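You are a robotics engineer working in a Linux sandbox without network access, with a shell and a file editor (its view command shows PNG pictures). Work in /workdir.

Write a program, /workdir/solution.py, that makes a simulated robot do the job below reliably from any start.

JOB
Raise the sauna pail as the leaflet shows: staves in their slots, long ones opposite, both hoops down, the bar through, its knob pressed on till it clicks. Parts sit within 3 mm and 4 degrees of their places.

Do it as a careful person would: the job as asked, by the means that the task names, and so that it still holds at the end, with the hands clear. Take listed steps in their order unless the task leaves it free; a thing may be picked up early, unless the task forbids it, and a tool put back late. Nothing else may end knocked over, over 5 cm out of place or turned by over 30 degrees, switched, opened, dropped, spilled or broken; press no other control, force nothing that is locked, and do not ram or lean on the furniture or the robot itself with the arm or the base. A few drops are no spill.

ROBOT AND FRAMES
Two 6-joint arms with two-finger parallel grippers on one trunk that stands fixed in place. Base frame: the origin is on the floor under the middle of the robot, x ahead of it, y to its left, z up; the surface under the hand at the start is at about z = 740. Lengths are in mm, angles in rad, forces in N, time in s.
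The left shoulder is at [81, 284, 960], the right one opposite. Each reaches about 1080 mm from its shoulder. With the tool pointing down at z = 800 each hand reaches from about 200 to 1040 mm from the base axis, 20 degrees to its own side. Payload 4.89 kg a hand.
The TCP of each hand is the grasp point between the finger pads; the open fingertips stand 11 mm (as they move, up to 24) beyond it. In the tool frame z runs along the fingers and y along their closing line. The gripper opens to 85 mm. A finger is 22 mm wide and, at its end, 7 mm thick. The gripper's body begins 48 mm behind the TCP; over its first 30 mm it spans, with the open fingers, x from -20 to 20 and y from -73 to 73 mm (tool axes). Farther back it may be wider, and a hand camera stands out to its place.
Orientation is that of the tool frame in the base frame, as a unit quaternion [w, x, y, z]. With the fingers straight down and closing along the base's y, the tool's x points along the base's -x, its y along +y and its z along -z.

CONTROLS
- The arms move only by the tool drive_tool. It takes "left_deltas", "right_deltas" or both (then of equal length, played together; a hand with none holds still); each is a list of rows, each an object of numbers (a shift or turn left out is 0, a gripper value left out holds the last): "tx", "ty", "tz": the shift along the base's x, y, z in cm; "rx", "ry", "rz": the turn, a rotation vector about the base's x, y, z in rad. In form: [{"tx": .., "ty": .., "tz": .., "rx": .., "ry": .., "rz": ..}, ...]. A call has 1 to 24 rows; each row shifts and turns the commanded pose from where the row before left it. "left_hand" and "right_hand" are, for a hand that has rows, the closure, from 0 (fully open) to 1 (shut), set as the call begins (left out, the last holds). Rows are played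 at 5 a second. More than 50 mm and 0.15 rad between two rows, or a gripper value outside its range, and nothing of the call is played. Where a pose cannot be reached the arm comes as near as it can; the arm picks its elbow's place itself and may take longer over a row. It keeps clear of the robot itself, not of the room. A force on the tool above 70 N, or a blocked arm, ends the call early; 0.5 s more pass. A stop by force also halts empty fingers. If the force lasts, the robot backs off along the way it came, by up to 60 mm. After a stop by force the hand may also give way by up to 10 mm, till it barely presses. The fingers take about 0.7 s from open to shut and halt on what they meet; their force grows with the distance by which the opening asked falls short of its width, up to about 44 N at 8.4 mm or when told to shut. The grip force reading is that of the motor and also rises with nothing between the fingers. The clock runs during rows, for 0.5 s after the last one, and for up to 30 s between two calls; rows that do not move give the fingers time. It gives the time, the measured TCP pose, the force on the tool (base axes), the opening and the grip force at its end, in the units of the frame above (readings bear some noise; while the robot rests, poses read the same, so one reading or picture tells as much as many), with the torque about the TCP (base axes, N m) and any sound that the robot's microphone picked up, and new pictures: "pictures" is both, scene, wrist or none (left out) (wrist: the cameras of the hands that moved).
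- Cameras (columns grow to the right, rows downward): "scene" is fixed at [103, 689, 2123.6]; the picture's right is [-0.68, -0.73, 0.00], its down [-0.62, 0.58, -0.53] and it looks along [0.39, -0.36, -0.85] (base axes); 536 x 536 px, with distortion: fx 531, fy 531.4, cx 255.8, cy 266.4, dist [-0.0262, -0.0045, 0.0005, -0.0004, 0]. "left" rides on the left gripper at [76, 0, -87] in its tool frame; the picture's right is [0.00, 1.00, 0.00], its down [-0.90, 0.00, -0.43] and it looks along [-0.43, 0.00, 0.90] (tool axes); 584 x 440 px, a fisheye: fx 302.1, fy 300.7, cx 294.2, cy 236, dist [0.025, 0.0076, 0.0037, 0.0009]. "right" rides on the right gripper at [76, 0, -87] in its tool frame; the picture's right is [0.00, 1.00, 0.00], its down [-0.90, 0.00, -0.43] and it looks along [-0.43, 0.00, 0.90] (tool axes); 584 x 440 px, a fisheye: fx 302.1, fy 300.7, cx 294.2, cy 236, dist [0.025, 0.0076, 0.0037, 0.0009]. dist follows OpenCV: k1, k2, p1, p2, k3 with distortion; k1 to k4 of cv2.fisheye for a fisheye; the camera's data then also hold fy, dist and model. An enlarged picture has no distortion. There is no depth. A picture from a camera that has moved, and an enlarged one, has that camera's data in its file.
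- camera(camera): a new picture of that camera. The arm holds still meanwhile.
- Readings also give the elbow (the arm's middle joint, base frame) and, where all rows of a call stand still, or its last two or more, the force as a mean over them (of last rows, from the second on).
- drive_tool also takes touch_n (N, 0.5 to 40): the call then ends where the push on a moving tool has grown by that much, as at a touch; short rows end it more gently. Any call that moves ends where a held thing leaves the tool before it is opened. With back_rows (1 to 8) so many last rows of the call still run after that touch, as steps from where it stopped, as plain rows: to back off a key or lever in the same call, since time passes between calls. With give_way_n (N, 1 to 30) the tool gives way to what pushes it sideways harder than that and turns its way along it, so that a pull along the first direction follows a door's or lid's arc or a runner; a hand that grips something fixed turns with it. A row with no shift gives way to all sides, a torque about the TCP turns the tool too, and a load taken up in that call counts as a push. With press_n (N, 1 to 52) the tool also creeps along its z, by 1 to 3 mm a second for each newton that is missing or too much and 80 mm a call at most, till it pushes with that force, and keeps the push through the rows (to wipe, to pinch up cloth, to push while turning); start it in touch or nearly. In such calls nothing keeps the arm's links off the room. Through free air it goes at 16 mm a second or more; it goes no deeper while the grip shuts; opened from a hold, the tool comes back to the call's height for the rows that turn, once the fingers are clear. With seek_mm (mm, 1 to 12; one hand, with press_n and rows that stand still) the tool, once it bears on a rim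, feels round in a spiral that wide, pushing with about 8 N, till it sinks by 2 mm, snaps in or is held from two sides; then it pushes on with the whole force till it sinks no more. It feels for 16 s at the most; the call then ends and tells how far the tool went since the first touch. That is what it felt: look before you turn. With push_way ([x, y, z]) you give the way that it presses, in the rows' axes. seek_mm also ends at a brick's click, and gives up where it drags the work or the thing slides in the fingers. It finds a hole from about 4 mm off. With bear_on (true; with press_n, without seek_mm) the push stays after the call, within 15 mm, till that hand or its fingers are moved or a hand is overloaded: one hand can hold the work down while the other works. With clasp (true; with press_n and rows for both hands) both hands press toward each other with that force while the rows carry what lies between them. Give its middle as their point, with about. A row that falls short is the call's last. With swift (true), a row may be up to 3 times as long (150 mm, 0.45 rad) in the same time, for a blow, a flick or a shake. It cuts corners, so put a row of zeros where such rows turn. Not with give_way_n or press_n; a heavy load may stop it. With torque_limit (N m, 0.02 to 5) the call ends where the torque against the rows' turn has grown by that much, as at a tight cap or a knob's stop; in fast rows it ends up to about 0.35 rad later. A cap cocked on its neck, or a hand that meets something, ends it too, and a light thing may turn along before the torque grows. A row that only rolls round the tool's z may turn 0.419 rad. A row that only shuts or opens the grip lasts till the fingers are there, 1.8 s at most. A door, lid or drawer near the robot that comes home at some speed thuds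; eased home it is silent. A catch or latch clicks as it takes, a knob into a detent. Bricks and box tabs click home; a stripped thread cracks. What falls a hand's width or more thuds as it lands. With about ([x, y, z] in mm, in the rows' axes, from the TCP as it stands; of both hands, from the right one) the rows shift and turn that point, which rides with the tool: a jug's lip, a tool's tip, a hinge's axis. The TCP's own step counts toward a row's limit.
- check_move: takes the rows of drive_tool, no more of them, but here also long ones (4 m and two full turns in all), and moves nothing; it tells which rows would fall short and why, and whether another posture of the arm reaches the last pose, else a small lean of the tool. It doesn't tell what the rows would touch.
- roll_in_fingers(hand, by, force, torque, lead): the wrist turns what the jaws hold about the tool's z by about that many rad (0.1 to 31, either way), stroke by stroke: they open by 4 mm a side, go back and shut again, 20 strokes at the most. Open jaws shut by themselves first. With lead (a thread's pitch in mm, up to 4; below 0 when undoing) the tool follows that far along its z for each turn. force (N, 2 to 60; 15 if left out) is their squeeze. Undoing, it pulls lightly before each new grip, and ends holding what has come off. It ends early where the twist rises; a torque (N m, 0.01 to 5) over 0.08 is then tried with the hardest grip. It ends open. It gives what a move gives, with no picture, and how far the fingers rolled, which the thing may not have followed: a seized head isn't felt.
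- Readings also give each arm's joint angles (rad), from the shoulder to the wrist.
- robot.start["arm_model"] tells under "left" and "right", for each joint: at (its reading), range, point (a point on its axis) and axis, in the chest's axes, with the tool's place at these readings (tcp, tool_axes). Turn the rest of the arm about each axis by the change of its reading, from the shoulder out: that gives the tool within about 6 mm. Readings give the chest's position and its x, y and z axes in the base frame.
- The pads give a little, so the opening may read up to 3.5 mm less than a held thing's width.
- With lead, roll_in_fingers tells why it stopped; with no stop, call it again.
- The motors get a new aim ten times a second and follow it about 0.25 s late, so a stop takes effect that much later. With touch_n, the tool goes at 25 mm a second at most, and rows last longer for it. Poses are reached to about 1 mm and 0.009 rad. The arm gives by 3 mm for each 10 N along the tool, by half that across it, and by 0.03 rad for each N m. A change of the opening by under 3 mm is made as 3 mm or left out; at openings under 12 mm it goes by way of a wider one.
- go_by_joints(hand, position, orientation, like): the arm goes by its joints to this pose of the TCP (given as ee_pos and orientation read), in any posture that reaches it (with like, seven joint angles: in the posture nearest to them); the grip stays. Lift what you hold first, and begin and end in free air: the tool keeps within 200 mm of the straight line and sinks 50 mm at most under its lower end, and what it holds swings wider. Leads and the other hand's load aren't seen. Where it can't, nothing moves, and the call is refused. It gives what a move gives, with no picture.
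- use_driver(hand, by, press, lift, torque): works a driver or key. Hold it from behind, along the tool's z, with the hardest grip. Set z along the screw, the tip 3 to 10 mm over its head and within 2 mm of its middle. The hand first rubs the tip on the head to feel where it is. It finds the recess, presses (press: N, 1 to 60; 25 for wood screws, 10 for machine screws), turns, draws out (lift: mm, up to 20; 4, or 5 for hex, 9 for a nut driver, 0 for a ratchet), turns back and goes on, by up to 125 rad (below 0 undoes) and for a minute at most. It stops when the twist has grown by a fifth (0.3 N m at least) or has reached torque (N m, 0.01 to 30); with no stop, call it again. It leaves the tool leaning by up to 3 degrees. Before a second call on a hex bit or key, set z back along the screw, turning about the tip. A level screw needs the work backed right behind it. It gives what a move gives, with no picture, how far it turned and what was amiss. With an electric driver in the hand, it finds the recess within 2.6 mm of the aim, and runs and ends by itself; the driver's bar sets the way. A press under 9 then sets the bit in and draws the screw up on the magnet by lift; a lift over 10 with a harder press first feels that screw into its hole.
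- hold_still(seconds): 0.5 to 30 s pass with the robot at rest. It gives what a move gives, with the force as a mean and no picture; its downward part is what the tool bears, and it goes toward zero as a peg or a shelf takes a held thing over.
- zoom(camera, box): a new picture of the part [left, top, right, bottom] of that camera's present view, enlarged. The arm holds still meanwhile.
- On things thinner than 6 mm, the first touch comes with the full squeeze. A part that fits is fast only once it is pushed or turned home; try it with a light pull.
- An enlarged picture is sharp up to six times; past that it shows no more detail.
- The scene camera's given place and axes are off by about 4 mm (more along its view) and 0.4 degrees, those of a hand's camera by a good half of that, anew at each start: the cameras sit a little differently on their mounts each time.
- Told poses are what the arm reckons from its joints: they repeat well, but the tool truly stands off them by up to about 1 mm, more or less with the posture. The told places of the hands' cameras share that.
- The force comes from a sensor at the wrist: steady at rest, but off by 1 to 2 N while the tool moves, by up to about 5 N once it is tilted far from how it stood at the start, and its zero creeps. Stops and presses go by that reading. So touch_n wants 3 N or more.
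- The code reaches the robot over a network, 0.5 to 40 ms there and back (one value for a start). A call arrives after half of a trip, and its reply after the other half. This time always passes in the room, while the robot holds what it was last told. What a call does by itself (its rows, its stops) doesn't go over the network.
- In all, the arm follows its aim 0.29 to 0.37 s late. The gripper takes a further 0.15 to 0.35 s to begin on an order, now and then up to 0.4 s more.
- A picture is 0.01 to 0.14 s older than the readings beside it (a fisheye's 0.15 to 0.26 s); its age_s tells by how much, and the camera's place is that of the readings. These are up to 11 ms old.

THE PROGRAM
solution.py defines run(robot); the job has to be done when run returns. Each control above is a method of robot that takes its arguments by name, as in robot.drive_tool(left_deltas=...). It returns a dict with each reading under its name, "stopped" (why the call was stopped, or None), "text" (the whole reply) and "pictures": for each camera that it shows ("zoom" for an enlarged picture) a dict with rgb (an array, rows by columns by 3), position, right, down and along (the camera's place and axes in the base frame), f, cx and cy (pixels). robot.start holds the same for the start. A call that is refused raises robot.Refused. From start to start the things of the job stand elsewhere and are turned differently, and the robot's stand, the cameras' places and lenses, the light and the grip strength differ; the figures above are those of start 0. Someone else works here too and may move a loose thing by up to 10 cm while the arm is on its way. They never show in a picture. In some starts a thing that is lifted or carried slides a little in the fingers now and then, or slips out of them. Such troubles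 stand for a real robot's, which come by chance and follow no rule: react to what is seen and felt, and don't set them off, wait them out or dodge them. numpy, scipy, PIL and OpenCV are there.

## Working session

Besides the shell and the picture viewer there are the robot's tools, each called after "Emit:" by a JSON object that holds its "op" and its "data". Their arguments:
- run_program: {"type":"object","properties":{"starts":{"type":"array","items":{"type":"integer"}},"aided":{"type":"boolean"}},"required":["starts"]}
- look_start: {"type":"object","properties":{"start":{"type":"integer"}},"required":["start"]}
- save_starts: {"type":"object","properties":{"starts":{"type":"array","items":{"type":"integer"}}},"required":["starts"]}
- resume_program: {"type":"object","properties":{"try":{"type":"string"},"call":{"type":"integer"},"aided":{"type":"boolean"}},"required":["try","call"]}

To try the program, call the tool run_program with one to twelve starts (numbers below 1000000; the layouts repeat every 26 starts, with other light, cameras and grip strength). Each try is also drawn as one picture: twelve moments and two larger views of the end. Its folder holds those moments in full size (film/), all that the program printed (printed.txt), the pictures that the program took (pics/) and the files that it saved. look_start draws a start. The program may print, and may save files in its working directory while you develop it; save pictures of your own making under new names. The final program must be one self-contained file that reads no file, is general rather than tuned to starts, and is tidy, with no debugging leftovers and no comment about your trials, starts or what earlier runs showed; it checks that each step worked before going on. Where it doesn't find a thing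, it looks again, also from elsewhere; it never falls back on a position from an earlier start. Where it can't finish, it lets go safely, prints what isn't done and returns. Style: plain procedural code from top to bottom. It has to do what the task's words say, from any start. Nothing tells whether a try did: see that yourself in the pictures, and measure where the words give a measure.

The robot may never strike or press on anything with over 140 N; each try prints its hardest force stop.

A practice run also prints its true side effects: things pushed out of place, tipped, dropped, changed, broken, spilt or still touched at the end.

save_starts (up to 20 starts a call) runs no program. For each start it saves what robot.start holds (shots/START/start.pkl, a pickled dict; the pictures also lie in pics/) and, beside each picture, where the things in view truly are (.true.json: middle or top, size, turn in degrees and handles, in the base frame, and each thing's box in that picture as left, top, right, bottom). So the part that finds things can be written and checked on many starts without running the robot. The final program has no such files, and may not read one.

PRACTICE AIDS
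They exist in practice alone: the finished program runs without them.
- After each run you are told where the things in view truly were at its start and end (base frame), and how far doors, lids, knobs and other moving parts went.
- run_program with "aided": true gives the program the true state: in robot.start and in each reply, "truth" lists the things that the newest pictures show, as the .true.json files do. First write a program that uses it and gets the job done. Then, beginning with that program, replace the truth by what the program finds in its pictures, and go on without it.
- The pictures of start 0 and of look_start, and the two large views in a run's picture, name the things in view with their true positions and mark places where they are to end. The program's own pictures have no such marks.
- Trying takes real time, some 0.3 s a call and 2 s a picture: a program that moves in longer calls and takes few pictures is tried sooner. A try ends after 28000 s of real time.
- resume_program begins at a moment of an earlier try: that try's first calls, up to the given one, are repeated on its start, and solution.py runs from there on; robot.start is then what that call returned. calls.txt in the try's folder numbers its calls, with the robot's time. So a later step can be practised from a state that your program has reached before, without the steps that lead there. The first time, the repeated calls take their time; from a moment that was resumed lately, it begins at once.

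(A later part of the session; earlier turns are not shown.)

```bash
cd /workdir; sed -n 1,330p dev/p8_stave.py
```

```text
# ---------------------------------------------------------------- looking
class Trouble(Exception):
    """A step didn't go as planned."""


def move(robot, goals, widths=None, still=1):
    arrived = all(T is not None for T in goals.values()) and travel(robot, goals, widths, still)
    for hand in goals:
        if arms[hand]["held"]:
            require_hold(hand)
    if not arrived:
        raise Trouble("the arms found no way")


def calibrate(robot, hand):
    """Learns from views of the slots how the hand's camera sits, and where the base is for this arm."""
    centre, side, views = world["base"][:3, 3], SIDE[hand], []
    q = inverse(hand, pose_of(centre + [-60, 60 * side, 150], axes_from(-EZ, EY)))[0]
    for roll, eye in ((-2.3, (0, 0, 260)), (-0.8, (-170, 0, 230)), (-0.8, (0, 0, 260)), (0.8, (0, 0, 260)),
                      (0.8, (-30, 170 * side, 230)), (2.3, (0, 0, 260))):
        T = look_pose(hand, centre, centre + eye, start=np.append(q[:5], roll))
        if T is not None and travel(robot, {hand: T}, still=2):
            views.append(take_view(robot, hand, around(centre, 102)))
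    for _ in range(2):
        world["bases"][hand] = fit_mount(hand, views) if views else None
    if world["bases"][hand] is None:
        raise Trouble("the base's slots weren't seen clearly")


def survey(robot, rows=2):
    """Views of the whole bench, which is split into patches: a list of their centres, radii and views."""
    patches, steps = [], np.arange(rows) - (rows - 1) / 2
    ways, radius = heading(0.7 * world["surveys"] + np.pi * np.array([1, 1 / 3, -1 / 3])), 430 / rows
    world["surveys"] += 1
    for k, y in enumerate(640 / rows * steps):
        for x in 50 + 560 / rows * steps[::(-1) ** k]:
            centres = {hand: world["base"][:3, 3] + [x, 320 * SIDE[hand] + y, -10] for hand in HANDS}
            views = {hand: [] for hand in HANDS}
            for eye in (280 * ways + 800 * EZ) / rows:
                goals = {hand: look_pose(hand, centre, centre + eye) for hand, centre in centres.items()}
                goals = {hand: T for hand, T in goals.items() if T is not None}
                if travel(robot, goals, {hand: OPEN for hand in HANDS}, still=2):
                    for hand in goals:
                        views[hand].append(take_view(robot, hand, around(centres[hand], radius)))
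            patches += [(centres[hand], radius, views[hand]) for hand in HANDS if len(views[hand]) > 1]
    if not patches:
        raise Trouble("no place to look at the bench from")
    return patches


def take_stock(robot, rows=2):
    """Surveys the bench and enters all that stands or lies on it."""
    patches = survey(robot, rows)
    views = [view for _, _, some in patches for view in some]
    if not world["fixed"]:
        find_fixed(views)
    find_easel(views)
    found = [stave for centre, radius, some in patches for stave in find_staves(
        some, centre, radius, [view for other, _, more in patches if other is not centre for view in more])
        ] if len(world["placed"]) < SLOTS else []
    world["staves"], world["fresh"] = [], []
    for stave in sorted(found, key=lambda stave: -stave["grade"]):
        if not any(clash(other, stave) for other in world["staves"]):
            world["staves"].append(stave)
    trace("survey", len(world["staves"]), "views", views[0]["n"], [(s["kind"][0], *stave_centre(s).round().tolist(), round(float(s["grade"]), 2)) for s in world["staves"]])  #DEV
    for name in MODELS:
        if name not in world["fitted"]:
            guesses = level_guesses(name, views, world["base"][:3, 3] + 60 * EX, np.array([360, 680]))
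            grade, T = find_thing(name, views, guesses)
            if grade > 0.5:
                world["things"][name] = T


def look_at(robot, hand, centre, radius, height=260.0):
    """Three views, from different sides, of what lies within the radius round centre."""
    back, views = unit((arms[hand]["root"] - centre) * [1, 1, 0]), []
    for angle in (1.9, 0.0, -1.9):
        eye = centre + 0.38 * height * rotation(angle * EZ) @ back + height * EZ
        T = look_pose(hand, centre, eye)
        if T is not None and travel(robot, {hand: T}, {hand: OPEN}, still=2):
            views.append(take_view(robot, hand, around(centre, radius)))
    if len(views) < 2:
        raise Trouble("no place to look from")
    if holder() is None and easel_moved(views):
        trace("easel moved", views[0]["n"])  #DEV
        find_easel([view for _, _, some in survey(robot) for view in some])
    return views


def look_for_staves(robot, hand, centre, radius=125.0):
    """Brings the list of loose staves up to date round centre, and marks those just seen well."""
    centre = np.append(centre[:2], TABLE + 15)
    views = look_at(robot, hand, centre, radius, max(260, 1.9 * radius))

    def shown(stave):
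        return np.mean([in_picture(view, project(view, stave_core(stave))).mean() for view in views])

    seen = [stave for stave in find_staves(views, centre, radius) if shown(stave) > 0.8]
    kept = [stave for stave in world["staves"] if shown(stave) < 0.9 and not any(clash(other, stave) for other in seen)]
    world["staves"] = seen + kept
    world["fresh"] = [stave for stave in seen if stave["grade"] > 0.7 or length((stave_centre(stave) - centre)[:2]) < 45]
    trace("look", hand, centre[:2], "views", views[0]["n"], "left", len(world["staves"]), [(s["kind"][0], *stave_centre(s).round().tolist(), round(float(s["grade"]), 2)) for s in seen])  #DEV


def pail_view(robot, hand, points):
    """A view of points at the pail; they and the view's camera are in the pail's frame."""
    view = take_view(robot, hand, apply(world["bases"][hand], points))
    view["told"] = invert(world["bases"][hand]) @ view["told"]
    return view


def view_pail(robot, points, eyes):
    """Views of points at the pail from eyes, given as hand and place from the points' middle."""
    target, views = (points.min(0) + points.max(0)) / 2, []
    for hand, eye in eyes:
        base, other = world["bases"][hand], OTHER[hand]
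        other_q = posture(other)[None] if arms[other]["engaged"] else None
        T = look_pose(hand, apply(base, target), apply(base, target + eye), other_q=other_q)
        if T is not None and travel(robot, {hand: T}, {hand: OPEN}, still=2):
            views.append(pail_view(robot, hand, points))
    if len(views) < 2:
        raise Trouble("no place to look at the pail from")
    return views


def spot_turn(views):
    """Grade and pose, in the pail's frame as it was, of the base with the staves that stand in it."""
    model = joined([(STANDING[world["placed"][slot]] if slot in world["placed"] else SLOT, slot_frame(slot))
                    for slot in range(SLOTS)])
    model["pivot"], spread = np.zeros(3), (0.2, 0.2, 0.2, 0.001, 0.001, 0.03)
    fits = [fit_model(model, turned(angle * EZ), views, (2.5, 1.5, 1.0), 0, spread) for angle in 0.04 * np.arange(-5, 6)]
    T, grade = max(fits, key=lambda fit: fit[1])
    trace("base views", views[0]["n"], round(grade, 2), T[:3, 3], "deg", round(np.degrees(T[1, 0]), 2), np.array([g for _, g in fits]))  #DEV
    return grade, T


def look_at_base(robot):
    """Brings the base's pose up to date, for it can turn between its cleats. Gives the views."""
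    free = [hand for hand in HANDS if not arms[hand]["held"]]
    move(robot, {hand: rest_pose(hand) for hand in HANDS})
    eyes = [(hand, (x, y * SIDE[hand], 270)) for (x, y), hand in zip(((-150, 60), (30, 150), (0, -20), (-150, -110)), 4 * free)]
    views = view_pail(robot, np.vstack([around(z * EZ, 104) for z in (0, TOP["short"])]), eyes)
    grade, T = spot_turn(views)
    world["base in doubt"] = False
    if grade > 0.35 and abs(T[1, 0]) > 0.008:
        turn = turned(np.arctan2(T[1, 0], T[0, 0]) * EZ)
        world["base"], world["bases"] = world["base"] @ turn, {hand: base @ turn for hand, base in world["bases"].items()}
        for view in views:
            view["told"] = invert(turn) @ view["told"]
    return views


# ---------------------------------------------------------------- holding
def hold(hand, kind, grip, width, lead=0.03):
    """Notes that the hand holds a thing whose pose in the tool frame is grip.

    By lead the pictures so far favour this way round of the thing over the others.
    """
    arms[hand]["held"] = {"kind": kind, "grip": grip, "width": width, "lead": lead}
    arms[hand]["load"] = carried_balls(grip, load_balls(kind))


def load_balls(kind):
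    if kind in HOOP_SIZES:
        return np.hstack([circle(93)[::4] + 10 * EZ, np.full((24, 1), 16)])
    if kind in STAVES:
        return np.stack(grid([0], [-9, 9], np.append(np.arange(-2, TOP[kind] - 8, 12), TOP[kind] - 8), [11]), -1)
    return np.stack(grid([0], [0], np.arange(-9, BAR_LENGTH, 12) if kind == "bar" else [10], [12]), -1)


def holder():
    """The hand that has a load, if any."""
    return next((hand for hand in HANDS if arms[hand]["held"]), None)


def holds(hand):
    held = arms[hand]["held"]
    return held is not None and -4.5 < arms[hand]["width"] - held["width"] < 3.5


def has_stave_by_end(hand):
    return holds(hand) and arms[hand]["held"]["kind"] in STAVES and abs(arms[hand]["held"]["grip"][2, 2]) > 0.8


def require_hold(hand):
    if not holds(hand):
        raise Trouble("the part slipped out of the %s hand" % hand)


def forget_load(hand):
    arms[hand].update(held=None, load=np.zeros((0, 4)), engaged=False)


def between_pads(kind, grip, width):
    """The grip of a part once the pads have squared and centred it."""
    if kind in HOOP_SIZES:
        wall = apply(grip, unit(invert(grip)[:3, 3] * [1, 1, 0]) * np.mean(HOOP_SIZES[kind][:2]))
        return shift(y=-wall[1]) @ grip
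    if kind not in STAVES:
        return shift(y=-grip[1, 3]) @ grip
    across = grip[:3, int(width > 25)]
    across = across * np.sign(across[1])
    grip = turned(np.cross(across, EY) * np.arccos(min(1.0, across[1])) / (length(np.cross(across, EY)) + 1e-9)) @ grip
    return shift(y=-apply(grip, np.array([-1.5 * (width < 12.5), 0, 0]))[1]) @ grip


def held_pose(hand):
    return arms[hand]["pose"] @ arms[hand]["held"]["grip"]


def fit_held(held, tool, T, views, slipped=False):
    """Pose and grade of a held part as the views show it near T, or else where it may have slipped to from there."""
    kind, by_faces = held["kind"], held["kind"] in STAVES and held["width"] < 12.5
    sign, spread = (0.5, (6, 6, 6, 0.1, 0.1, 0.001 if by_faces else 0.15)) if kind in STAVES else (0, (6, 6, 6, 0.03, 0.03, 0.001))
    starts = [tool @ between_pads(kind, invert(tool) @ T, held["width"]) if by_faces else T]
    if slipped:
        slips = [turned(angle * tool[:3, 1], tool[:3, 3]) @ starts[0] @ shift(z=way)
                 for angle, way in zip(*grid([0, -0.12, 0.12, -0.26, 0.26, -0.42, 0.42], [0, -9, 9, -20, 20]))]
        rough = [fit_model(PARTS[kind], slip, views, (7, 4, 2.5), sign, spread) for slip in slips]
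        starts = [start for start, _ in sorted(rough, key=lambda fit: -fit[1])[:2]]
    found, grade = max((fit_model(PARTS[kind], start, views, (5 - slipped, 3, 1.8, 1.0), sign, spread) for start in starts),
                       key=lambda fit: fit[1])
    return found, grade - 0.06 * slipped


def locate_held(robot, holder, judge):
    """Looks with both cameras how a part sits in the hand. Gives its pose as the judge's arm reckons."""
    held = arms[holder]["held"]
    kind, T, tool = held["kind"], held_pose(holder), arms[holder]["pose"]
    views = [take_view(robot, hand, surroundings(kind, T, 18)) for hand in (judge, OTHER[judge])]
    views[1]["told"] = pose_of((world["bases"][judge] - world["bases"][OTHER[judge]])[:3, 3]) @ views[1]["told"]
    middle = pose_of(middle_of(kind))
    flips = FLIPS if kind in STAVES else FLIPS[::2] if kind == "knob" else FLIPS[:1]
    starts = [T @ middle @ np.diag(signs + (1,)) @ invert(middle) for signs in flips]
    fits = [fit_held(held, tool, start, views) for start in starts]
    if max(grade for _, grade in fits) < 0.6:
        fits = [max(fit, fit_held(held, tool, start, views, True), key=lambda fit: fit[1]) for fit, start in zip(fits, starts)]
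    scores = np.array([grade + held["lead"] * (k == 0) for k, (_, grade) in enumerate(fits)])
    found, grade = fits[scores.argmax()]
    d = invert(T) @ found; trace("held", holder, judge, "views", views[0]["n"], kind, round(grade, 2), d[:3, 3], np.degrees(turn_between(np.eye(4), d)), "w", arms[holder]["width"], scores)  #DEV
    if grade < 0.36:
        raise Trouble("the part in the hand wasn't seen clearly")
    hold(holder, kind, invert(tool) @ found, held["width"], scores.max() - np.sort(np.append(scores, 0))[-2])
    return found


# ---------------------------------------------------------------- picking up and putting down
def reach_down(robot, hand, T, force=5.0, still=0):
    """Moves gently to T and stops at a touch. Gives the way that was left."""
    reply = go(robot, hand, T, step=5.0, touch_n=force, still=still)
    left = length((T - arms[hand]["pose"])[:3, 3]) if reply["stopped"] else 0.0
    if reply["stopped"]: trace("   touched", hand, "left", round(left, 1), arms[hand]["force"])  #DEV
    return left


def feel_down(robot, hand, T, most, still=0):
    """Takes the empty fingers to T. Where they stop more than most short of it, the place is noted as taken."""
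    left = reach_down(robot, hand, T, still=still)
    if left > most:
        half, tip = arms[hand]["width"] / 2, fingertip(arms[hand]["width"])
        world["bumps"] += [box(arms[hand]["pose"], (-10, y - 3, tip), (10, y + 3, tip + left)) for y in (-half - 4, half + 4)]
        raise Trouble("the fingers met something on their way down")
    return left


def trim(robot, hand, T, point, trimmed=np.eye(4), way=EZ):
    """Shifts the aim from trimmed @ T till a point of the tool is read in line, along way, with its place at T."""
    for _ in range(3):
        miss = apply(T, point) - apply(arms[hand]["pose"], point)
        miss -= way * (miss @ way)
        trace("      trim", miss, arms[hand]["force"])  #DEV
        if length(miss) < 0.6 or length(arms[hand]["force"]) > 4:
            break
        trimmed = pose_of(0.8 * miss) @ trimmed
        go(robot, hand, trimmed @ T, still=1)
    return trimmed


def back_off(robot, hand, back=35.0, up=55.0):
    T = arms[hand]["aim"] @ shift(z=-back)
    go(robot, hand, T, shift(z=up) @ T)


def take(robot, kind, S, plan, covers=()):
    """Shuts the fingers on the part that is at the pose S, after a last look at it."""
    if not np.isfinite(plan["cost"]):
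        raise Trouble("a part can't be taken where it is")
    hand, T = plan["hand"], plan["tool"]
    trace("pick", hand, kind, apply(S, middle_of(kind)), round(plan["cost"], 1), plan.get("info"), plan["opening"])  #DEV
    move(robot, {hand: approach(T)[0]}, {hand: plan["opening"]})
    feel_down(robot, hand, approach(T)[1], 1.0, still=1)
    view, upright = take_view(robot, hand, surroundings(kind, S, 10)), np.abs(S[2, :3]) > 0.7
    spread = np.append(2 - 1.7 * upright, 0.001 + 0.02 * upright)
    found, grade = fit_model(PARTS[kind], S, [view], (4, 2.5, 1.5), int(kind in STAVES), spread, covers)
    drift = apply(found, middle_of(kind)) - apply(S, middle_of(kind))
    trace("   check view", view["n"], round(grade, 2), drift)  #DEV
    if grade < (0.57 if kind in STAVES and world["troubles"] < 4 else 0.4) or length(drift) > 5:
        raise Trouble("the part isn't where it was")
    S, T = pose_of(drift * [1, 1, 0]) @ S, pose_of(drift * [1, 1, 0]) @ T
    feel_down(robot, hand, approach(T)[2], 1.0)
    if feel_down(robot, hand, T, 4.5):
        go(robot, hand, arms[hand]["aim"] @ shift(z=-2.0))
    set_width(robot, hand, 0)
    world["taken at"] = arms[hand]["pose"]
    hold(hand, kind, between_pads(kind, invert(arms[hand]["pose"]) @ S, plan["width"]), plan["width"])
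    trace("   shut", arms[hand]["width"], arms[hand]["force"])  #DEV


def pick_up(robot, kind, S, plan, covers=()):
    take(robot, kind, S, plan, covers)
    hand = plan["hand"]
    if holds(hand):
        go(robot, hand, shift(z=20) @ arms[hand]["aim"], step=7.0)
        go(robot, hand, shift(z=55) @ arms[hand]["aim"], step=20.0)
    if not holds(hand):
        raise Trouble("the part didn't stay in the fingers")


def drag(robot, plan):
    """Presses on a stave with the shut fingertips and draws it along."""
    hand, T = plan["hand"], plan["tool"]
    trace("drag", hand, T[:3, 3], T[:3, 2], plan["way"], round(plan["cost"], 1))  #DEV
    move(robot, {hand: approach(T)[0]}, {hand: 0})
    feel_down(robot, hand, approach(T)[2], 1.0)
    if not 0 < reach_down(robot, hand, T @ shift(z=7), 4.0) < 18:
        raise Trouble("the stave wasn't felt where it was seen")
    go(robot, hand, pose_of(plan["way"]) @ arms[hand]["aim"], step=5.0, press_n=8.0, push_way=[0, 0, -1])
    trace("   dragged", arms[hand]["pose"][:3, 3], arms[hand]["force"])  #DEV
    back_off(robot, hand)
```

```bash
cd /workdir; sed -n 331,660p dev/p8_stave.py
```

```text
def park(robot, hand, T):
    """Lays what the hand holds down, with the tool at T."""
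    held = arms[hand]["held"]
    if T is None:
        raise Trouble("there is no free place to lay a part down")
    trace("park", hand, T[:3, 3], T[:3, 2], (T @ held["grip"])[:3, 2])  #DEV
    move(robot, {hand: shift(z=70) @ T})
    reach_down(robot, hand, shift(z=-4) @ T, 4.0)
    require_hold(hand)
    if held["kind"] in STAVES:
        world["staves"].append({"kind": held["kind"], "pose": T @ held["grip"], "grade": 0.7})
        world["parked"].append(stave_centre(world["staves"][-1]))
    else:
        world["things"][held["kind"]] = T @ held["grip"]
    set_width(robot, hand, held["width"] + 16)
    forget_load(hand)
    back_off(robot, hand)


# ---------------------------------------------------------------- handing over and standing staves
def hand_over(robot, giver, slot):
    """Passes the stave to the other hand, unless a look at it shows that another grasp is needed."""
    taker = OTHER[giver]
    for grasp, width in next_grasps(giver, slot)[:4]:
        T = meeting_pose(giver, grasp, width)
        if T is not None:
            break
    else:
        raise Trouble("the hands found no way to meet")
    planned = T @ arms[giver]["held"]["grip"] @ grasp
    trace("meet", giver, T[:3, 3], T[:3, 2], planned[:3, 2], "grasp", grasp[:3, 3], grasp[:3, 2], width)  #DEV
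    move(robot, {giver: T, taker: planned @ shift(z=-60)}, {taker: width + 20}, still=2)
    S = locate_held(robot, giver, taker)
    options = [(S @ grasp, width) for grasp, width in next_grasps(giver, slot)[:12]]
    options = [(goal, opening) for goal, opening in options if opening == width and reaches(taker, goal, arms[taker]["aim"])[0]
               and length((goal - planned)[:3, 3]) < 25 and length(turn_between(goal, planned)) < 0.45]
    if not options:
        trace("   other grasp needed")  #DEV
        return
    goal = options[0][0]
    go(robot, taker, goal @ shift(z=-55), goal @ shift(z=-38))
    if reach_down(robot, taker, goal, 6.0) > 3 or not holds(giver):
        go(robot, taker, goal @ shift(z=-60))
        raise Trouble("the second hand didn't get round the stave")
    set_width(robot, taker, 0)
    kind = arms[giver]["held"]["kind"]
    hold(taker, kind, between_pads(kind, invert(arms[taker]["pose"]) @ S, width), width, arms[giver]["held"]["lead"])
    trace("   taken", arms[taker]["width"], arms[taker]["force"], arms[giver]["force"])  #DEV
    loser = giver if holds(taker) else taker
    opening = (arms[giver]["held"]["width"] if loser == giver else width) + 20
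    forget_load(loser)
    set_width(robot, loser, opening)
    go(robot, loser, arms[loser]["aim"] @ shift(z=-70))
    if loser == taker:
        raise Trouble("the second hand didn't get hold of the stave")


def ready_for(hand, slot):
    held = arms[hand]["held"]
    grasp = invert(held["grip"])
    return held["width"] < 12.5 and grasp[2, 3] > STEP + 15 and can_stand(hand, slot, grasp[None])[0]


def push_home(robot, hand, home):
    """Presses the held stave on where it has jammed in the slot, twisting it a little. Gives how high it still is."""
    for twist, force in ((0, 12.0), (0.02, 12.0), (-0.04, 12.0), (0.02, 18.0), (None, None)):
        height = (invert(home) @ held_pose(hand))[2, 3]
        if twist is None or not 1.5 < height < TENON - 1.2 or not holds(hand):
            return height
        trace("      push", twist, force, round(height, 1), arms[hand]["force"] @ home[:3, :3])  #DEV
        go(robot, hand, turned(twist * EZ, home[:3, 3]) @ arms[hand]["aim"])
        reach_down(robot, hand, shift(z=-height - 1.5 - 0.2 * force) @ arms[hand]["aim"], force)


def find_slot(robot, hand, slot):
    """Lowers the held stave at a few places round the slot's middle till it is home. Tells whether it is."""
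    _, _, over, home = way_in(hand, slot)
    grasp, ring = invert(arms[hand]["held"]["grip"]), heading(np.pi / 2 * np.array([1, 3, 2, 0]) + np.pi / 4 * world["troubles"])
    for aside in shift(*np.vstack([np.zeros(3), 2 * ring]).T):
        reach_down(robot, hand, over @ aside @ grasp, 6.0)
        trimmed = trim(robot, hand, over @ aside @ grasp, apply(invert(grasp), -TENON * EZ))
        reach_down(robot, hand, trimmed @ home @ aside @ shift(z=-4) @ grasp, 7.0)
        height = push_home(robot, hand, home)
        trace("   seat", slot, tuple(aside[:2, 3].round(1).tolist()), "lag", trimmed[:3, 3], "at", (invert(home) @ held_pose(hand))[:3, 3], "force", arms[hand]["force"] @ home[:3, :3], arms[hand]["width"])  #DEV
        require_hold(hand)
        if height < 2.5:
            return True
        if height < TENON - 1.2:
            start = arms[hand]["aim"]
            wriggle = [turned(0.025 * (-1) ** k * EZ, home[:3, 3]) @ shift(z=2.0 * k) @ start for k in range(1, 7)]
            go(robot, hand, *wriggle, over @ grasp, step=5.0)
            break
        go(robot, hand, trimmed @ over @ aside @ grasp, step=5.0)
    return False


def stand_stave(robot, hand, slot):
    """Stands the held stave in the slot, unless a look at it shows that another way there is needed."""
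    kind, other, planned = arms[hand]["held"]["kind"], OTHER[hand], invert(arms[hand]["held"]["grip"])
    high, low, _, home = way_in(hand, slot)
    poses = [S @ planned for S in (high, low, home)]
    watching = watching_pose(other, apply(high, stave_middle(kind) - 10 * EZ), high[:3, 0], poses)
    move(robot, {hand: poses[0], other: watching}, {other: OPEN}, still=2)
    locate_held(robot, hand, hand)
    grasp = invert(arms[hand]["held"]["grip"])
    if not ready_for(hand, slot):
        raise Trouble("the stave sits otherwise in the hand than it has to")
    if length(turn_between(grasp, planned)) > 0.2:
        trace("   other way needed")  #DEV
        return
    go(robot, hand, high @ grasp)
    if reach_down(robot, hand, low @ grasp, 6.0) or not find_slot(robot, hand, slot):
        out = shift(z=(arms[hand]["aim"] - low @ grasp)[2, 3].clip(0)) @ low @ grasp
        go(robot, hand, out, high @ grasp, step=12.0)
        world["base in doubt"] = True
        world["doubts"].append(home[:3, 3])
        raise Trouble("a stave didn't go into its slot")
    go(robot, hand, shift(z=1.0) @ arms[hand]["aim"])
    forget_load(hand)
    set_width(robot, hand, 22)
    world["placed"][slot] = kind
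    go(robot, hand, shift(z=35) @ arms[hand]["aim"], step=12.0)
    go(robot, hand, shift(z=60) @ arms[hand]["aim"], still=1)
    check_stave(robot, slot)


def spot_stave(slot, views):
    """How clearly views in the pail's frame show the slot's stave, and how far its top is from its place."""
    kind, home = world["placed"][slot], slot_frame(slot)
    covers = [(STAVES[other], slot_frame(k)) for k, other in world["placed"].items() if k != slot]
    T, grade = max((fit_model(STANDING[kind], home @ shift(z=z), views, (3, 1.8, 1.0), 0.5, (1, 1, 2, 0.02, 0.02, 0.02), covers)
                    for z in (0, 6, 12)), key=lambda fit: fit[1] - 0.005 * fit[0][2, 3])
    off = apply(invert(home) @ T, TOP[kind] * EZ) - TOP[kind] * EZ
    trace("   stands", slot, "views", views[0]["n"], round(float(grade), 2), off)  #DEV
    return grade, off


def check_stave(robot, slot):
    """Looks whether the stave stands in its slot, and takes it out again where it stands badly."""
    kind = world["placed"][slot]
    grade, off = spot_stave(slot, [pail_view(robot, hand, surroundings(kind, slot_frame(slot), 12)) for hand in HANDS])
    if grade < 0.5 or length(off) > 2.8 or abs(off[1]) > 1.8:
        grade, off = spot_stave(slot, look_at_base(robot))
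        if grade < 0.3 or length(off) > 4.5:
            del world["placed"][slot]
            if grade < 0.3:
                world["doubts"].append((world["base"] @ slot_frame(slot))[:3, 3])
            else:
                S = world["base"] @ slot_frame(slot) @ shift(*off)
                pick_up(robot, kind, S, plan_pick({"kind": kind, "pose": S}, {hand: 0 for hand in HANDS}, scene_boxes()))
            raise Trouble("a stave doesn't stand well in its slot")


def hinders(stave, slot):
    """Whether a loose stave lies on the base, or so near the slot that it can't be taken once that is filled."""
    core, place = stave_core(stave)[:, :2], (world["base"] @ slot_frame(slot))[:2, 3]
    if world["troubles"] > 5:
        return length(core - place).min() < 25
    return (length(core - world["base"][:2, 3]).min() < BASE_RADIUS + 2 or length(core - place).min() < 45
            or length(core.mean(0) - place) < 100)


def stave_gap(stave, others):
    """Least distance between the core of a stave and those of the others."""
    return min([length(stave_core(stave)[:, None] - stave_core(other)).min() for other in others], default=np.inf)


def count_near(stave, places):
    return sum(length(stave_centre(stave) - place) < 22 for place in places)


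def wanted_staves(slot, kind):
    """Those in the slot's way, else those of its kind, else those that may hide one or be mistaken."""
    staves = world["staves"]
    suspects = [stave for stave in staves if world["searches"] and not count_near(stave, world["parked"])
                and (stave["grade"] < 0.72 or stave_gap(stave, [other for other in staves if other is not stave]) < 20)]
    return [stave for stave in staves if hinders(stave, slot)] or [stave for stave in staves if stave["kind"] == kind] or suspects


def choose_stave(slot, kind):
    """The stave to pick or drag next, for this slot or to get it out of the way, with the plan for it."""
    staves, wanted = world["staves"], wanted_staves(slot, kind)
    hands = {OTHER[hand]: 4.0 * (not good.any()) for hand, good in standing_grasps(slot, kind).items()}

    def own_cost(stave):
        return (min(length(stave_centre(stave) - world["base"][:3, 3]), 280) / 40 + 25 * max(0, 0.68 - stave["grade"])
                - 2.5 * any(stave is other for other in world["fresh"]) + 5 * count_near(stave, world["failed"]))

    options = [(np.inf, None, None)]
    for stave in staves:
        apart = stave_gap(stave, wanted)
        if (apart == 0 or apart < 35 and not count_near(stave, world["parked"])) and not any(lies_on(other, stave) for other in staves):
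            plan = plan_pick(stave, hands, scene_boxes(stave))
            options.append((plan["cost"] + own_cost(stave) + (8 + apart / 5) * (apart > 0) + 3 * count_near(stave, world["failed"]), stave, plan))
    for stave in wanted:
        if min(option[0] for option in options) > own_cost(stave) + 14:
            plan = plan_drag(stave, scene_boxes(stave))
            options.append((max(0, plan["cost"]) + own_cost(stave) + 14 + 6 * count_near(stave, world["dragged"]), stave, plan))
    return min(options, key=lambda option: option[0])[1:]


def fetch_stave(robot, slot, kind):
    """Picks up a stave for the slot, or one that is in the way. One that can't be taken is drawn into more room."""
    for _ in range(8):
        stave, plan = choose_stave(slot, kind)
        if stave is None:
            world["searches"] += 1
            take_stock(robot, 2 if world["searches"] % 2 else 3)
            if choose_stave(slot, kind)[0] is None:
                break
        elif not any(stave is other for other in world["fresh"]):
            look_for_staves(robot, plan["hand"], stave_centre(stave), 125 + 20 * (stave["kind"] == "long"))
        else:
            covers = [(STAVES[other["kind"]], other["pose"]) for other in world["staves"]
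                      if other is not stave and stave_gap(stave, [other]) < 120]
            world["fresh"], world["doubts"] = [], [stave_centre(stave)]
            world["dragged" if "way" in plan else "failed"].append(stave_centre(stave))
            if "way" in plan:
                drag(robot, plan)
            else:
                pick_up(robot, stave["kind"], stave["pose"], plan, covers)
                world["staves"], world["doubts"] = [other for other in world["staves"] if other is not stave], []
                world["failed"].pop()
            return
    raise Trouble("no %s stave was found that can be taken" % kind)


def recover(robot):
    """After trouble: opens hands that hold nothing sure, raises them and notes where a load may have fallen."""
    for hand in HANDS:
        drive(robot, {hand: []}, still=1)
        held = arms[hand]["held"]
        if held and not holds(hand):
            world["doubts"].append(arms[hand]["pose"][:3, 3])
            forget_load(hand)
            set_width(robot, hand, max(arms[hand]["width"], held["width"]) + 12)
        if room_gap(hand, posture(hand), obstacles())[0] < 10 and not arms[hand]["engaged"]:
            back_off(robot, hand, 0 if arms[hand]["held"] else 25, 60)
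    if world["troubles"] > 1:
        travel(robot, {hand: rest_pose(hand) for hand in HANDS if not arms[hand]["engaged"]})


def fill_slot(robot, slot, kind):
    """One move towards having a stave stand in the slot."""
    hand = holder()
    if hand:
        require_hold(hand)
    if world["base in doubt"]:
        look_at_base(robot)
    elif hand is None and world["troubles"] >= 3 * world["stocks"] + 3:
        world["stocks"] += 1
        take_stock(robot)
    elif world["doubts"]:
        place = world["doubts"].pop()
        look_for_staves(robot, OTHER[hand] if hand else "left" if place[1] > 0 else "right", place, 200.0)
    elif hand is None:
        fetch_stave(robot, slot, kind)
    elif arms[hand]["held"]["kind"] != kind or any(hinders(stave, slot) for stave in world["staves"]):
        if has_stave_by_end(hand):
            hand_over(robot, hand, None)
        else:
            park(robot, hand, next(parking_poses(hand), None))
    elif ready_for(hand, slot):
        stand_stave(robot, hand, slot)
    else:
        hand_over(robot, hand, slot)


def next_slot():
    """The slot to fill next, in the leaflet's order, and its kind of stave."""
    for kind, fronts in (("long", ([4], [12])), ("short", ([3, 2, 1, 0], [13, 14, 15, 0])), ("short", ([5, 6, 7, 8], [11, 10, 9, 8]))):
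        slots = [next((slot for slot in front if slot not in world["placed"]), None) for front in fronts]
        slots = [slot for slot in slots if slot is not None]
        if slots:
            return min(slots, key=lambda slot: (slot % 8 == 0, sum(hinders(stave, slot) for stave in world["staves"]))), kind


def raise_staves(robot):
    while len(world["placed"]) < SLOTS:
        slot, kind = next_slot()
        trace("=== slot", slot, kind, "calls", world["calls"])  #DEV
        snapshot()  #DEV
        world.update(troubles=0, searches=0, stocks=0, bumps=[], fresh=[])
        for _ in range(80):
            try:
                fill_slot(robot, slot, kind)
            except Trouble as trouble:
                trace("TROUBLE", trouble)  #DEV
                world["troubles"] += 1
                if world["troubles"] > 11:
                    raise
                recover(robot)
            if slot in world["placed"]:
                break
        else:
            raise Trouble("a stave couldn't be stood in its slot")
    world.update(staves=[], bumps=[], doubts=[])


def get_ready(robot):
    world.update({"mount": {}, "bases": {}, "layer": 130.0, "surveys": 0, "troubles": 0, "heard": "", "base in doubt": False,
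                  "fixed": [], "bumps": [], "staves": [], "failed": [], "dragged": [], "doubts": [], "parked": [], "placed": {},
                  "things": {}, "fitted": [], "at pail": None, "pressed at": 0.0, "from above": False, "presses": 0})
    for hand in HANDS:
        arms[hand] = {"lens": make_view(robot.start["pictures"][hand], hand), "held": None, "load": np.zeros((0, 4)), "engaged": False,
                      "root": np.array(robot.start["arm_model"][hand]["point"][0]) + robot.start["chest position"]}
    read(robot.start)
    for hand in HANDS:
        arms[hand]["aim"] = arms[hand]["pose"]
    world["base"] = max((spot_base(arms[hand]["lens"]) for hand in HANDS), key=lambda found: found[0])[1]
    world["sheet"] = pose_of(world["base"][:3, 3] + [180, 0, -BASE_HEIGHT])
    world["easel"] = [box(world["sheet"], (0, -330, 0), (270, 330, 264))]
    for hand in HANDS:
        calibrate(robot, hand)
    world["base"] = pose_of(sum(world["bases"].values())[:3, 3] / 2, world["bases"]["left"][:3, :3])
    take_stock(robot)
    if "bar" in world["things"]:
        T = world["things"]["bar"]
        rest = pose_of(apply(T, 91 * EZ) * [1, 1, 0] + TABLE * EZ, axes_from(EZ, T[:3, 2]))
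        world["fixed"] += [box(rest, (-17, -68, 0), (17, 68, 9))] + [box(rest, (-17, y - 9, 0), (17, y + 9, 24)) for y in (-58, 58)]
        world["staves"] = [stave for stave in world["staves"] if has_room(stave)]
    world["layer"] = 45.0
```

```bash
cd /workdir; sed -n 1,270p dev/p9_rest.py
```

```text
# ---------------------------------------------------------------- fetching hoops, bar and knob
BAR_HOME = pose_of([0, UPPER_RADIUS, HOLE_HEIGHT], axes_from(-EY, EX))


def thing_way(name, hand):
    """Poses of a thing at the pail: where it starts on its way in, and how far the hand takes it."""
    base = world["bases"][hand]
    if name in HOOP_SIZES:
        return [base @ shift(z=TOP["long"] + 25), base @ shift(z=TOP["short"] + 13 - HOOP_SIZES[name][2])]
    if name == "bar":
        return [base @ BAR_HOME @ shift(z=-BAR_LENGTH - 20), base @ BAR_HOME]
    return [base @ BAR_HOME @ shift(z=BAR_LENGTH + 110), base @ BAR_HOME @ shift(z=2 * UPPER_RADIUS)]


def thing_grasps(name):
    """Tool poses, in a thing's frame and short of their roll round its axis, with their costs and the width."""
    if name in HOOP_SIZES:
        inner, outer, height = HOOP_SIZES[name]
        return tool_on([(inner + outer) / 2, 0, height], -EZ, np.array([EX, -EX]), 4.5, 11), np.zeros(2), 4.5
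    width, way = (2 * HEAD_RADIUS, 1) if name == "bar" else (2 * KNOB_RADIUS, -1)
    pitch, side = grid(np.radians([0, 15, 30, 45, 60] + [75, 90] * (name == "knob")), [1, -1])
    along = np.cos(pitch)[:, None] * EX + np.sin(pitch)[:, None] * way * EZ
    depth = 7 - 4 * pitch
    back = 1.5 + 11 * np.cos(pitch) + depth * np.sin(pitch)
    T = tool_on(-way * back[:, None] * EZ, along, side[:, None] * EY, width, depth)
    cost = ((pitch - (0.26 if name == "bar" else 0.8)) / 0.4) ** 2 + 2 * (way * T[:, 2, 0] > 0)
    if name == "knob":
        T, cost = np.concatenate([T, turned(np.pi * EX, middle_of(name)) @ T[2:]]), np.append(cost, cost[2:])
    return T, cost, width


def rolled(grasps):
    """The grasps in all their rolls round the z axis; the roll is the first index."""
    return np.array([turned(k * np.pi / 16 * EZ) @ grasps for k in range(32)])


def fitting_grasp(name, hand, grasp, width):
    """Cost and roll of a grasp with which the hand can best take the thing on its way at the pail."""
    grasps, boxes = rolled(grasp), scene_boxes(name)
    start, end = (S @ grasps for S in thing_way(name, hand))
    good = reaches(hand, end, start, spare=0.5) & (hand in FITTERS[name]) & (SIDE[hand] * end[:, 1, 2] < 0.2)
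    good[good] = hand_gap(end[good], width + 14, boxes) > -1
    good[good] = links_gap(hand, end[good], boxes) > 10
    cost = 0.3 * joint_cost(inverse(hand, end), inverse(hand, rest_pose(hand))) + 2 * (1 + end[:, 2, 2])
    cost = np.where(good, cost + (6 - hand_gap(end, width + 40, boxes, 6.0)) / 8, np.inf)
    return cost.min(), grasps[cost.argmin()]


def plan_thing(name, S, detour=np.inf):
    """The best way to take a thing at the pose S; detour is the cost of a grasp with which it can't be fitted."""
    grasps, costs, width = thing_grasps(name)
    best, T = {"cost": np.inf}, (S @ rolled(grasps)).reshape(-1, 4, 4)
    for hand in HANDS:
        cost = np.tile(costs + [min(detour, fitting_grasp(name, hand, grasp, width)[0]) for grasp in grasps], 32)
        cost = np.where(T[:, 2, 2] < -0.45, cost + 30 * T[:, 2, 1] ** 2 + jitter(len(T)), np.inf)
        for spare in (22, 11):
            total, _, k = best_grasp(T, cost + 3 * (spare < 15), width + spare, width, {hand: 0},
                                     scene_boxes(name), thing_boxes(name, S), 0.5)
            if total < best["cost"]:
                best = {"cost": total, "hand": hand, "tool": T[k], "opening": width + spare, "width": width}
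                best["info"] = (T[k][:3, 2], T[k][:3, 0])  #DEV
    return best


def look_round(robot, name, centre, radius):
    """Looks for a thing within the radius round centre, and enters it where it is found."""
    views = look_at(robot, "left" if centre[1] > 0 else "right", centre, radius, max(200, 1.9 * radius))
    last = [world["things"].pop(name)] if name in world["things"] else []
    fits = [find_thing(name, views, last + level_guesses(name, views, centre, radius))]
    if fits[0][0] < 0.6 and name != "knob":
        fits.append(find_thing(name, views, fallen_guesses(name, views, centre, radius)))
    grade, T = max(fits, key=lambda fit: fit[0])
    if grade > 0.52:
        world["things"][name] = T


def look_for_thing(robot, name):
    """Finds a thing where it was last, else round there, else anywhere on the bench; the last look is a close one."""
    things, radius = world["things"], 55.0 if name == "knob" else 125.0
    for _ in range(7):
        if name in things:
            centre = apply(things[name], middle_of(name))
            look_round(robot, name, centre, radius)
            if name in things and length(apply(things[name], middle_of(name)) - centre) < 30:
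                world["doubts"] = []
                return things[name]
            world["doubts"].append(centre)
        elif world["doubts"]:
            look_round(robot, name, np.append(world["doubts"].pop()[:2], TABLE + 40), radius + 120)
        else:
            take_stock(robot, 2 + world["surveys"] % 2)
            world["doubts"].append(world["base"][:3, 3])
    raise Trouble("the %s wasn't found" % NAMES[name])


def bring(robot, name):
    """Takes a thing to the pail and looks how it sits in the hand. Gives the hand and its pose in the thing's frame.

    A thing that can't be fitted as it was taken is laid down where it can be taken anew.
    """
    for _ in range(4):
        if holder() is None:
            S = look_for_thing(robot, name)
            pick_up(robot, name, S, plan_thing(name, S, np.inf if name in HOOP_SIZES else 15))
            del world["things"][name]
        hand = holder()
        held, other = arms[hand]["held"], OTHER[hand]
        cost, grasp = fitting_grasp(name, hand, invert(held["grip"]), held["width"])
        if not np.isfinite(cost):
            places = [world["taken at"]] if name in HOOP_SIZES else list(itertools.islice(parking_poses(hand), 40))
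            good = (T for T in places if plan_thing(name, T @ held["grip"])["cost"] < 10)
            park(robot, hand, next(itertools.chain(good, places), None))
            continue
        hold(hand, name, invert(grasp), held["width"])
        way = thing_way(name, hand)
        watching = watching_pose(other, apply(way[0], middle_of(name)), EY if name == "knob" else EX, [S @ grasp for S in way])
        trace("bring", name, hand, round(cost, 1), (way[1] @ grasp)[:3, 3], (way[1] @ grasp)[:3, 2], inverse(hand, way[1] @ grasp)[0])  #DEV
        move(robot, {hand: way[0] @ grasp, other: watching}, {other: OPEN}, still=2)
        locate_held(robot, hand, hand)
        if (arms[hand]["held"]["grip"][:3, 2] @ grasp[2, :3]) > 0.9:
            return hand, invert(arms[hand]["held"]["grip"])
    raise Trouble("the %s couldn't be taken the right way" % NAMES[name])


def let_go(robot, hand):
    width = arms[hand]["held"]["width"]
    forget_load(hand)
    set_width(robot, hand, width + 14)


def set_down(robot, hand):
    """Lowers what the hand holds till it rests on something, and lets go of it."""
    if not arms[hand]["engaged"]:
        T = next(parking_poses(hand), None) if arms[hand]["held"]["kind"] in STAVES else world["taken at"]
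        if T is not None and travel(robot, {hand: shift(z=70) @ T}):
            go(robot, hand, shift(z=15) @ T)
        reach_down(robot, hand, shift(z=TABLE - arms[hand]["aim"][2, 3]) @ arms[hand]["aim"])
    let_go(robot, hand)
    back_off(robot, hand)


# ---------------------------------------------------------------- the hoops
def lower_hoop(robot, name):
    """Lowers a hoop round the staves as far as the fingers can go, and lets it slide from there."""
    hand, grasp = bring(robot, name)
    high, _ = thing_way(name, hand)
    tips = apply(grasp, fingertip(arms[hand]["width"]) * EZ)[2]
    go(robot, hand, high @ grasp)
    trimmed = np.eye(4)
    for height in (TOP["long"] + 5, TOP["long"] - 20, TOP["short"] + 10, TOP["short"] + 2 - tips):
        T = world["bases"][hand] @ shift(z=height) @ grasp
        left = reach_down(robot, hand, trimmed @ T, 4.0)
        trace("   down", height, left, (invert(world["bases"][hand]) @ held_pose(hand))[:3, 3], arms[hand]["force"], arms[hand]["moment"], world["calls"])  #DEV
        if left > 3:
            break
        if height > TOP["short"]:
            trimmed = trim(robot, hand, T, invert(grasp)[:3, 3], trimmed)
    require_hold(hand)
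    if height - 3 + left > TOP["long"] - 15:
        go(robot, hand, high @ grasp, step=10.0)
        raise Trouble("the %s didn't pass the long staves" % NAMES[name])
    let_go(robot, hand)
    go(robot, hand, shift(z=90) @ arms[hand]["aim"])


def spot_hoop(name, views):
    """Grade and pose, in the pail's frame, of the hoop as it hangs round the staves."""
    _, outer, height = HOOP_SIZES[name]
    z, tilt, way = grid(np.arange(HOOP_SEATS[name], TOP["long"], 3), 0.044 * np.arange(8), np.arange(20) * np.pi / 10)
    poses, ring, fits = pose_of(z[:, None] * EZ, rotation(tilt[:, None] * heading(way))), circle(outer)[::3], []
    fronts = [ring[(unit(camera_pose(view)[:3, 3] - ring) * unit(ring)).sum(1) > 0.3] for view in views]

    def band(feature, T, level):
        return np.mean([sample(feature(view["rgb"]), project(view, apply(T, front + level * EZ))).mean(-1)
                        for view, front in zip(views, fronts)], 0)

    darkness = sum(weight * band(lambda rgb: np.log(rgb[..., 1] + np.float32(15)), poses, level)
                   for level, weight in ((0.2 * height, -1), (0.8 * height, -1), (-4, 1), (height + 7, 1)))
    starts = [poses[k[darkness[k].argmax()]] for k in np.array_split(np.arange(len(z)), 10)]
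    for start in [shift(z=HOOP_SEATS[name])] + starts:
        T, grade = fit_model(MODELS[name], start, views, (5, 4, 2.5, 1.5, 1.0), 0,
                             (3, 3, 3, 0.05, 0.05, 0.001), [(WALL, np.eye(4))])
        fits.append((grade * (0.55 + 0.5 * band(dark_wood, T, height / 2)), T))
    trace("hoop", name, "views", views[0].get("n"), [(round(float(g), 2), round(float(T[2, 3]))) for g, T in fits], max(fits, key=lambda f: f[0])[1][:3, 2:].T.ravel())  #DEV
    return max(fits, key=lambda fit: fit[0])


def press_hoop(robot, name, T):
    """Presses with shut fingers on the high side of a hoop that has stuck at the pose T in the pail's frame."""
    inner, _, height = HOOP_SIZES[name]
    angle, tilt = grid(np.arange(32) * np.pi / 16, np.radians([10, 18, 28]))
    out = heading(angle)
    corners = apply(T, (inner + 0.4) * out + height * EZ)
    along = -np.cos(tilt)[:, None] * EZ - np.sin(tilt)[:, None] * out
    tools = tool_on(corners, along, np.cross(out, EZ), 0, 0) @ shift(x=11)
    stroke = np.minimum(corners[:, 2] - height - HOOP_SEATS[name], 25) + 5
    best, boxes = (np.inf, None, None), scene_boxes(name)
    for hand in HANDS:
        way = [world["bases"][hand] @ pose_of(far * out + np.reshape(up, (-1, 1)) * EZ) @ tools
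               for far, up in ((30, 90), (15, 12), (0, 8), (0, -stroke))]
        good = reaches(hand, *way)
        for poses in way:
            good[good] = hand_gap(poses[good], 0, boxes) > -1
        cost = 4 * tilt - corners[:, 2] + 0.5 * joint_cost(inverse(hand, way[2]), inverse(hand, rest_pose(hand)))
        cost = np.where(good, cost + 2 * np.cos(angle - world["pressed at"]), np.inf)
        if cost.min() < best[0]:
            best, k = (cost.min(), hand, [poses[cost.argmin()] for poses in way]), cost.argmin()
    _, hand, way = best
    if hand is None:
        raise Trouble("the %s can't be reached where it sticks" % NAMES[name])
    world["pressed at"] = angle[k]
    move(robot, {hand: way[0]}, {hand: 0})
    go(robot, hand, way[1])
    reach_down(robot, hand, way[2])
    trimmed = trim(robot, hand, way[2], fingertip(0) * EZ)
    left = reach_down(robot, hand, trimmed @ way[3], 18.0)
    trace("   pressed", hand, np.degrees([angle[k], tilt[k]]), "stroke", stroke[k], "left", left, arms[hand]["force"])  #DEV
    go(robot, hand, way[1], way[0], step=15.0)


def view_hoops(robot):
    points = np.vstack([around(z * EZ, 108) for z in (-8, TOP["long"])])
    return view_pail(robot, points, [(hand, (x, y * SIDE[hand], 150)) for x, y in ((-220, 130), (60, 250)) for hand in HANDS])


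def hoop_is_down(name, T):
    return T[2, 3] < HOOP_SEATS[name] + 2 and length(T[:2, 2]) < 0.06


def fit_hoop(robot, name):
    """One move towards having the hoop down on its seat."""
    if holder() or world["at pail"] != name:
        world["at pail"] = name
        lower_hoop(robot, name)
    grade, T = spot_hoop(name, view_hoops(robot))
    if grade < 0.45 or length(apply(T, middle_of(name))[:2]) > 9:
        world["at pail"] = None
    elif hoop_is_down(name, T):
        world["things"][name] = world["base"] @ T
        world["fitted"].append(name)
    else:
        press_hoop(robot, name, T)


# ---------------------------------------------------------------- the bar
HOLE = np.array([-1.5, 0, HOLE_HEIGHT])
HOLES = np.array([apply(slot_frame(slot), HOLE) for slot in LONG_SLOTS])
EARS = [(STAVES["long"], slot_frame(slot)) for slot in LONG_SLOTS]


def spot_hole(views, k, bar):
    """The middle of the left or the right long stave's hole, in the pail's frame."""
    fits = [fit_model(EAR, EARS[k][1] @ turned(lean * EY), views, (3, 1.8, 1.0), 0, (0.3, 0.3, 0.7, 0.01, 0.02, 0.015),
                      [(MODELS["bar"], bar)]) for lean in 0.022 * np.arange(-3, 5)]
    T, grade = max(fits, key=lambda fit: fit[1])
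    trace("   ear", k, round(grade, 2), apply(T, HOLE) - HOLES[k])  #DEV
    if grade < 0.4:
        raise Trouble("a long stave wasn't seen clearly")
    return apply(T, HOLE)


def view_bar(robot):
    """Views of the bar's place, by the left hand alone while the right one holds something."""
    points = np.stack(grid([-25, 25], [-120, 135], [HOLE_HEIGHT - 35, TOP["long"] + 8]), -1)
    hand = "left" if arms["right"]["held"] else "right"
    return view_pail(robot, points, [(hand, (-30, 90 * SIDE[hand], 240)), ("left", (-220, 70, 70)), (hand, (-220, -70, 70))])


def spot_bar(views, guesses):
    """Grade and pose, in the pail's frame, of the bar as it lies in the holes."""
```

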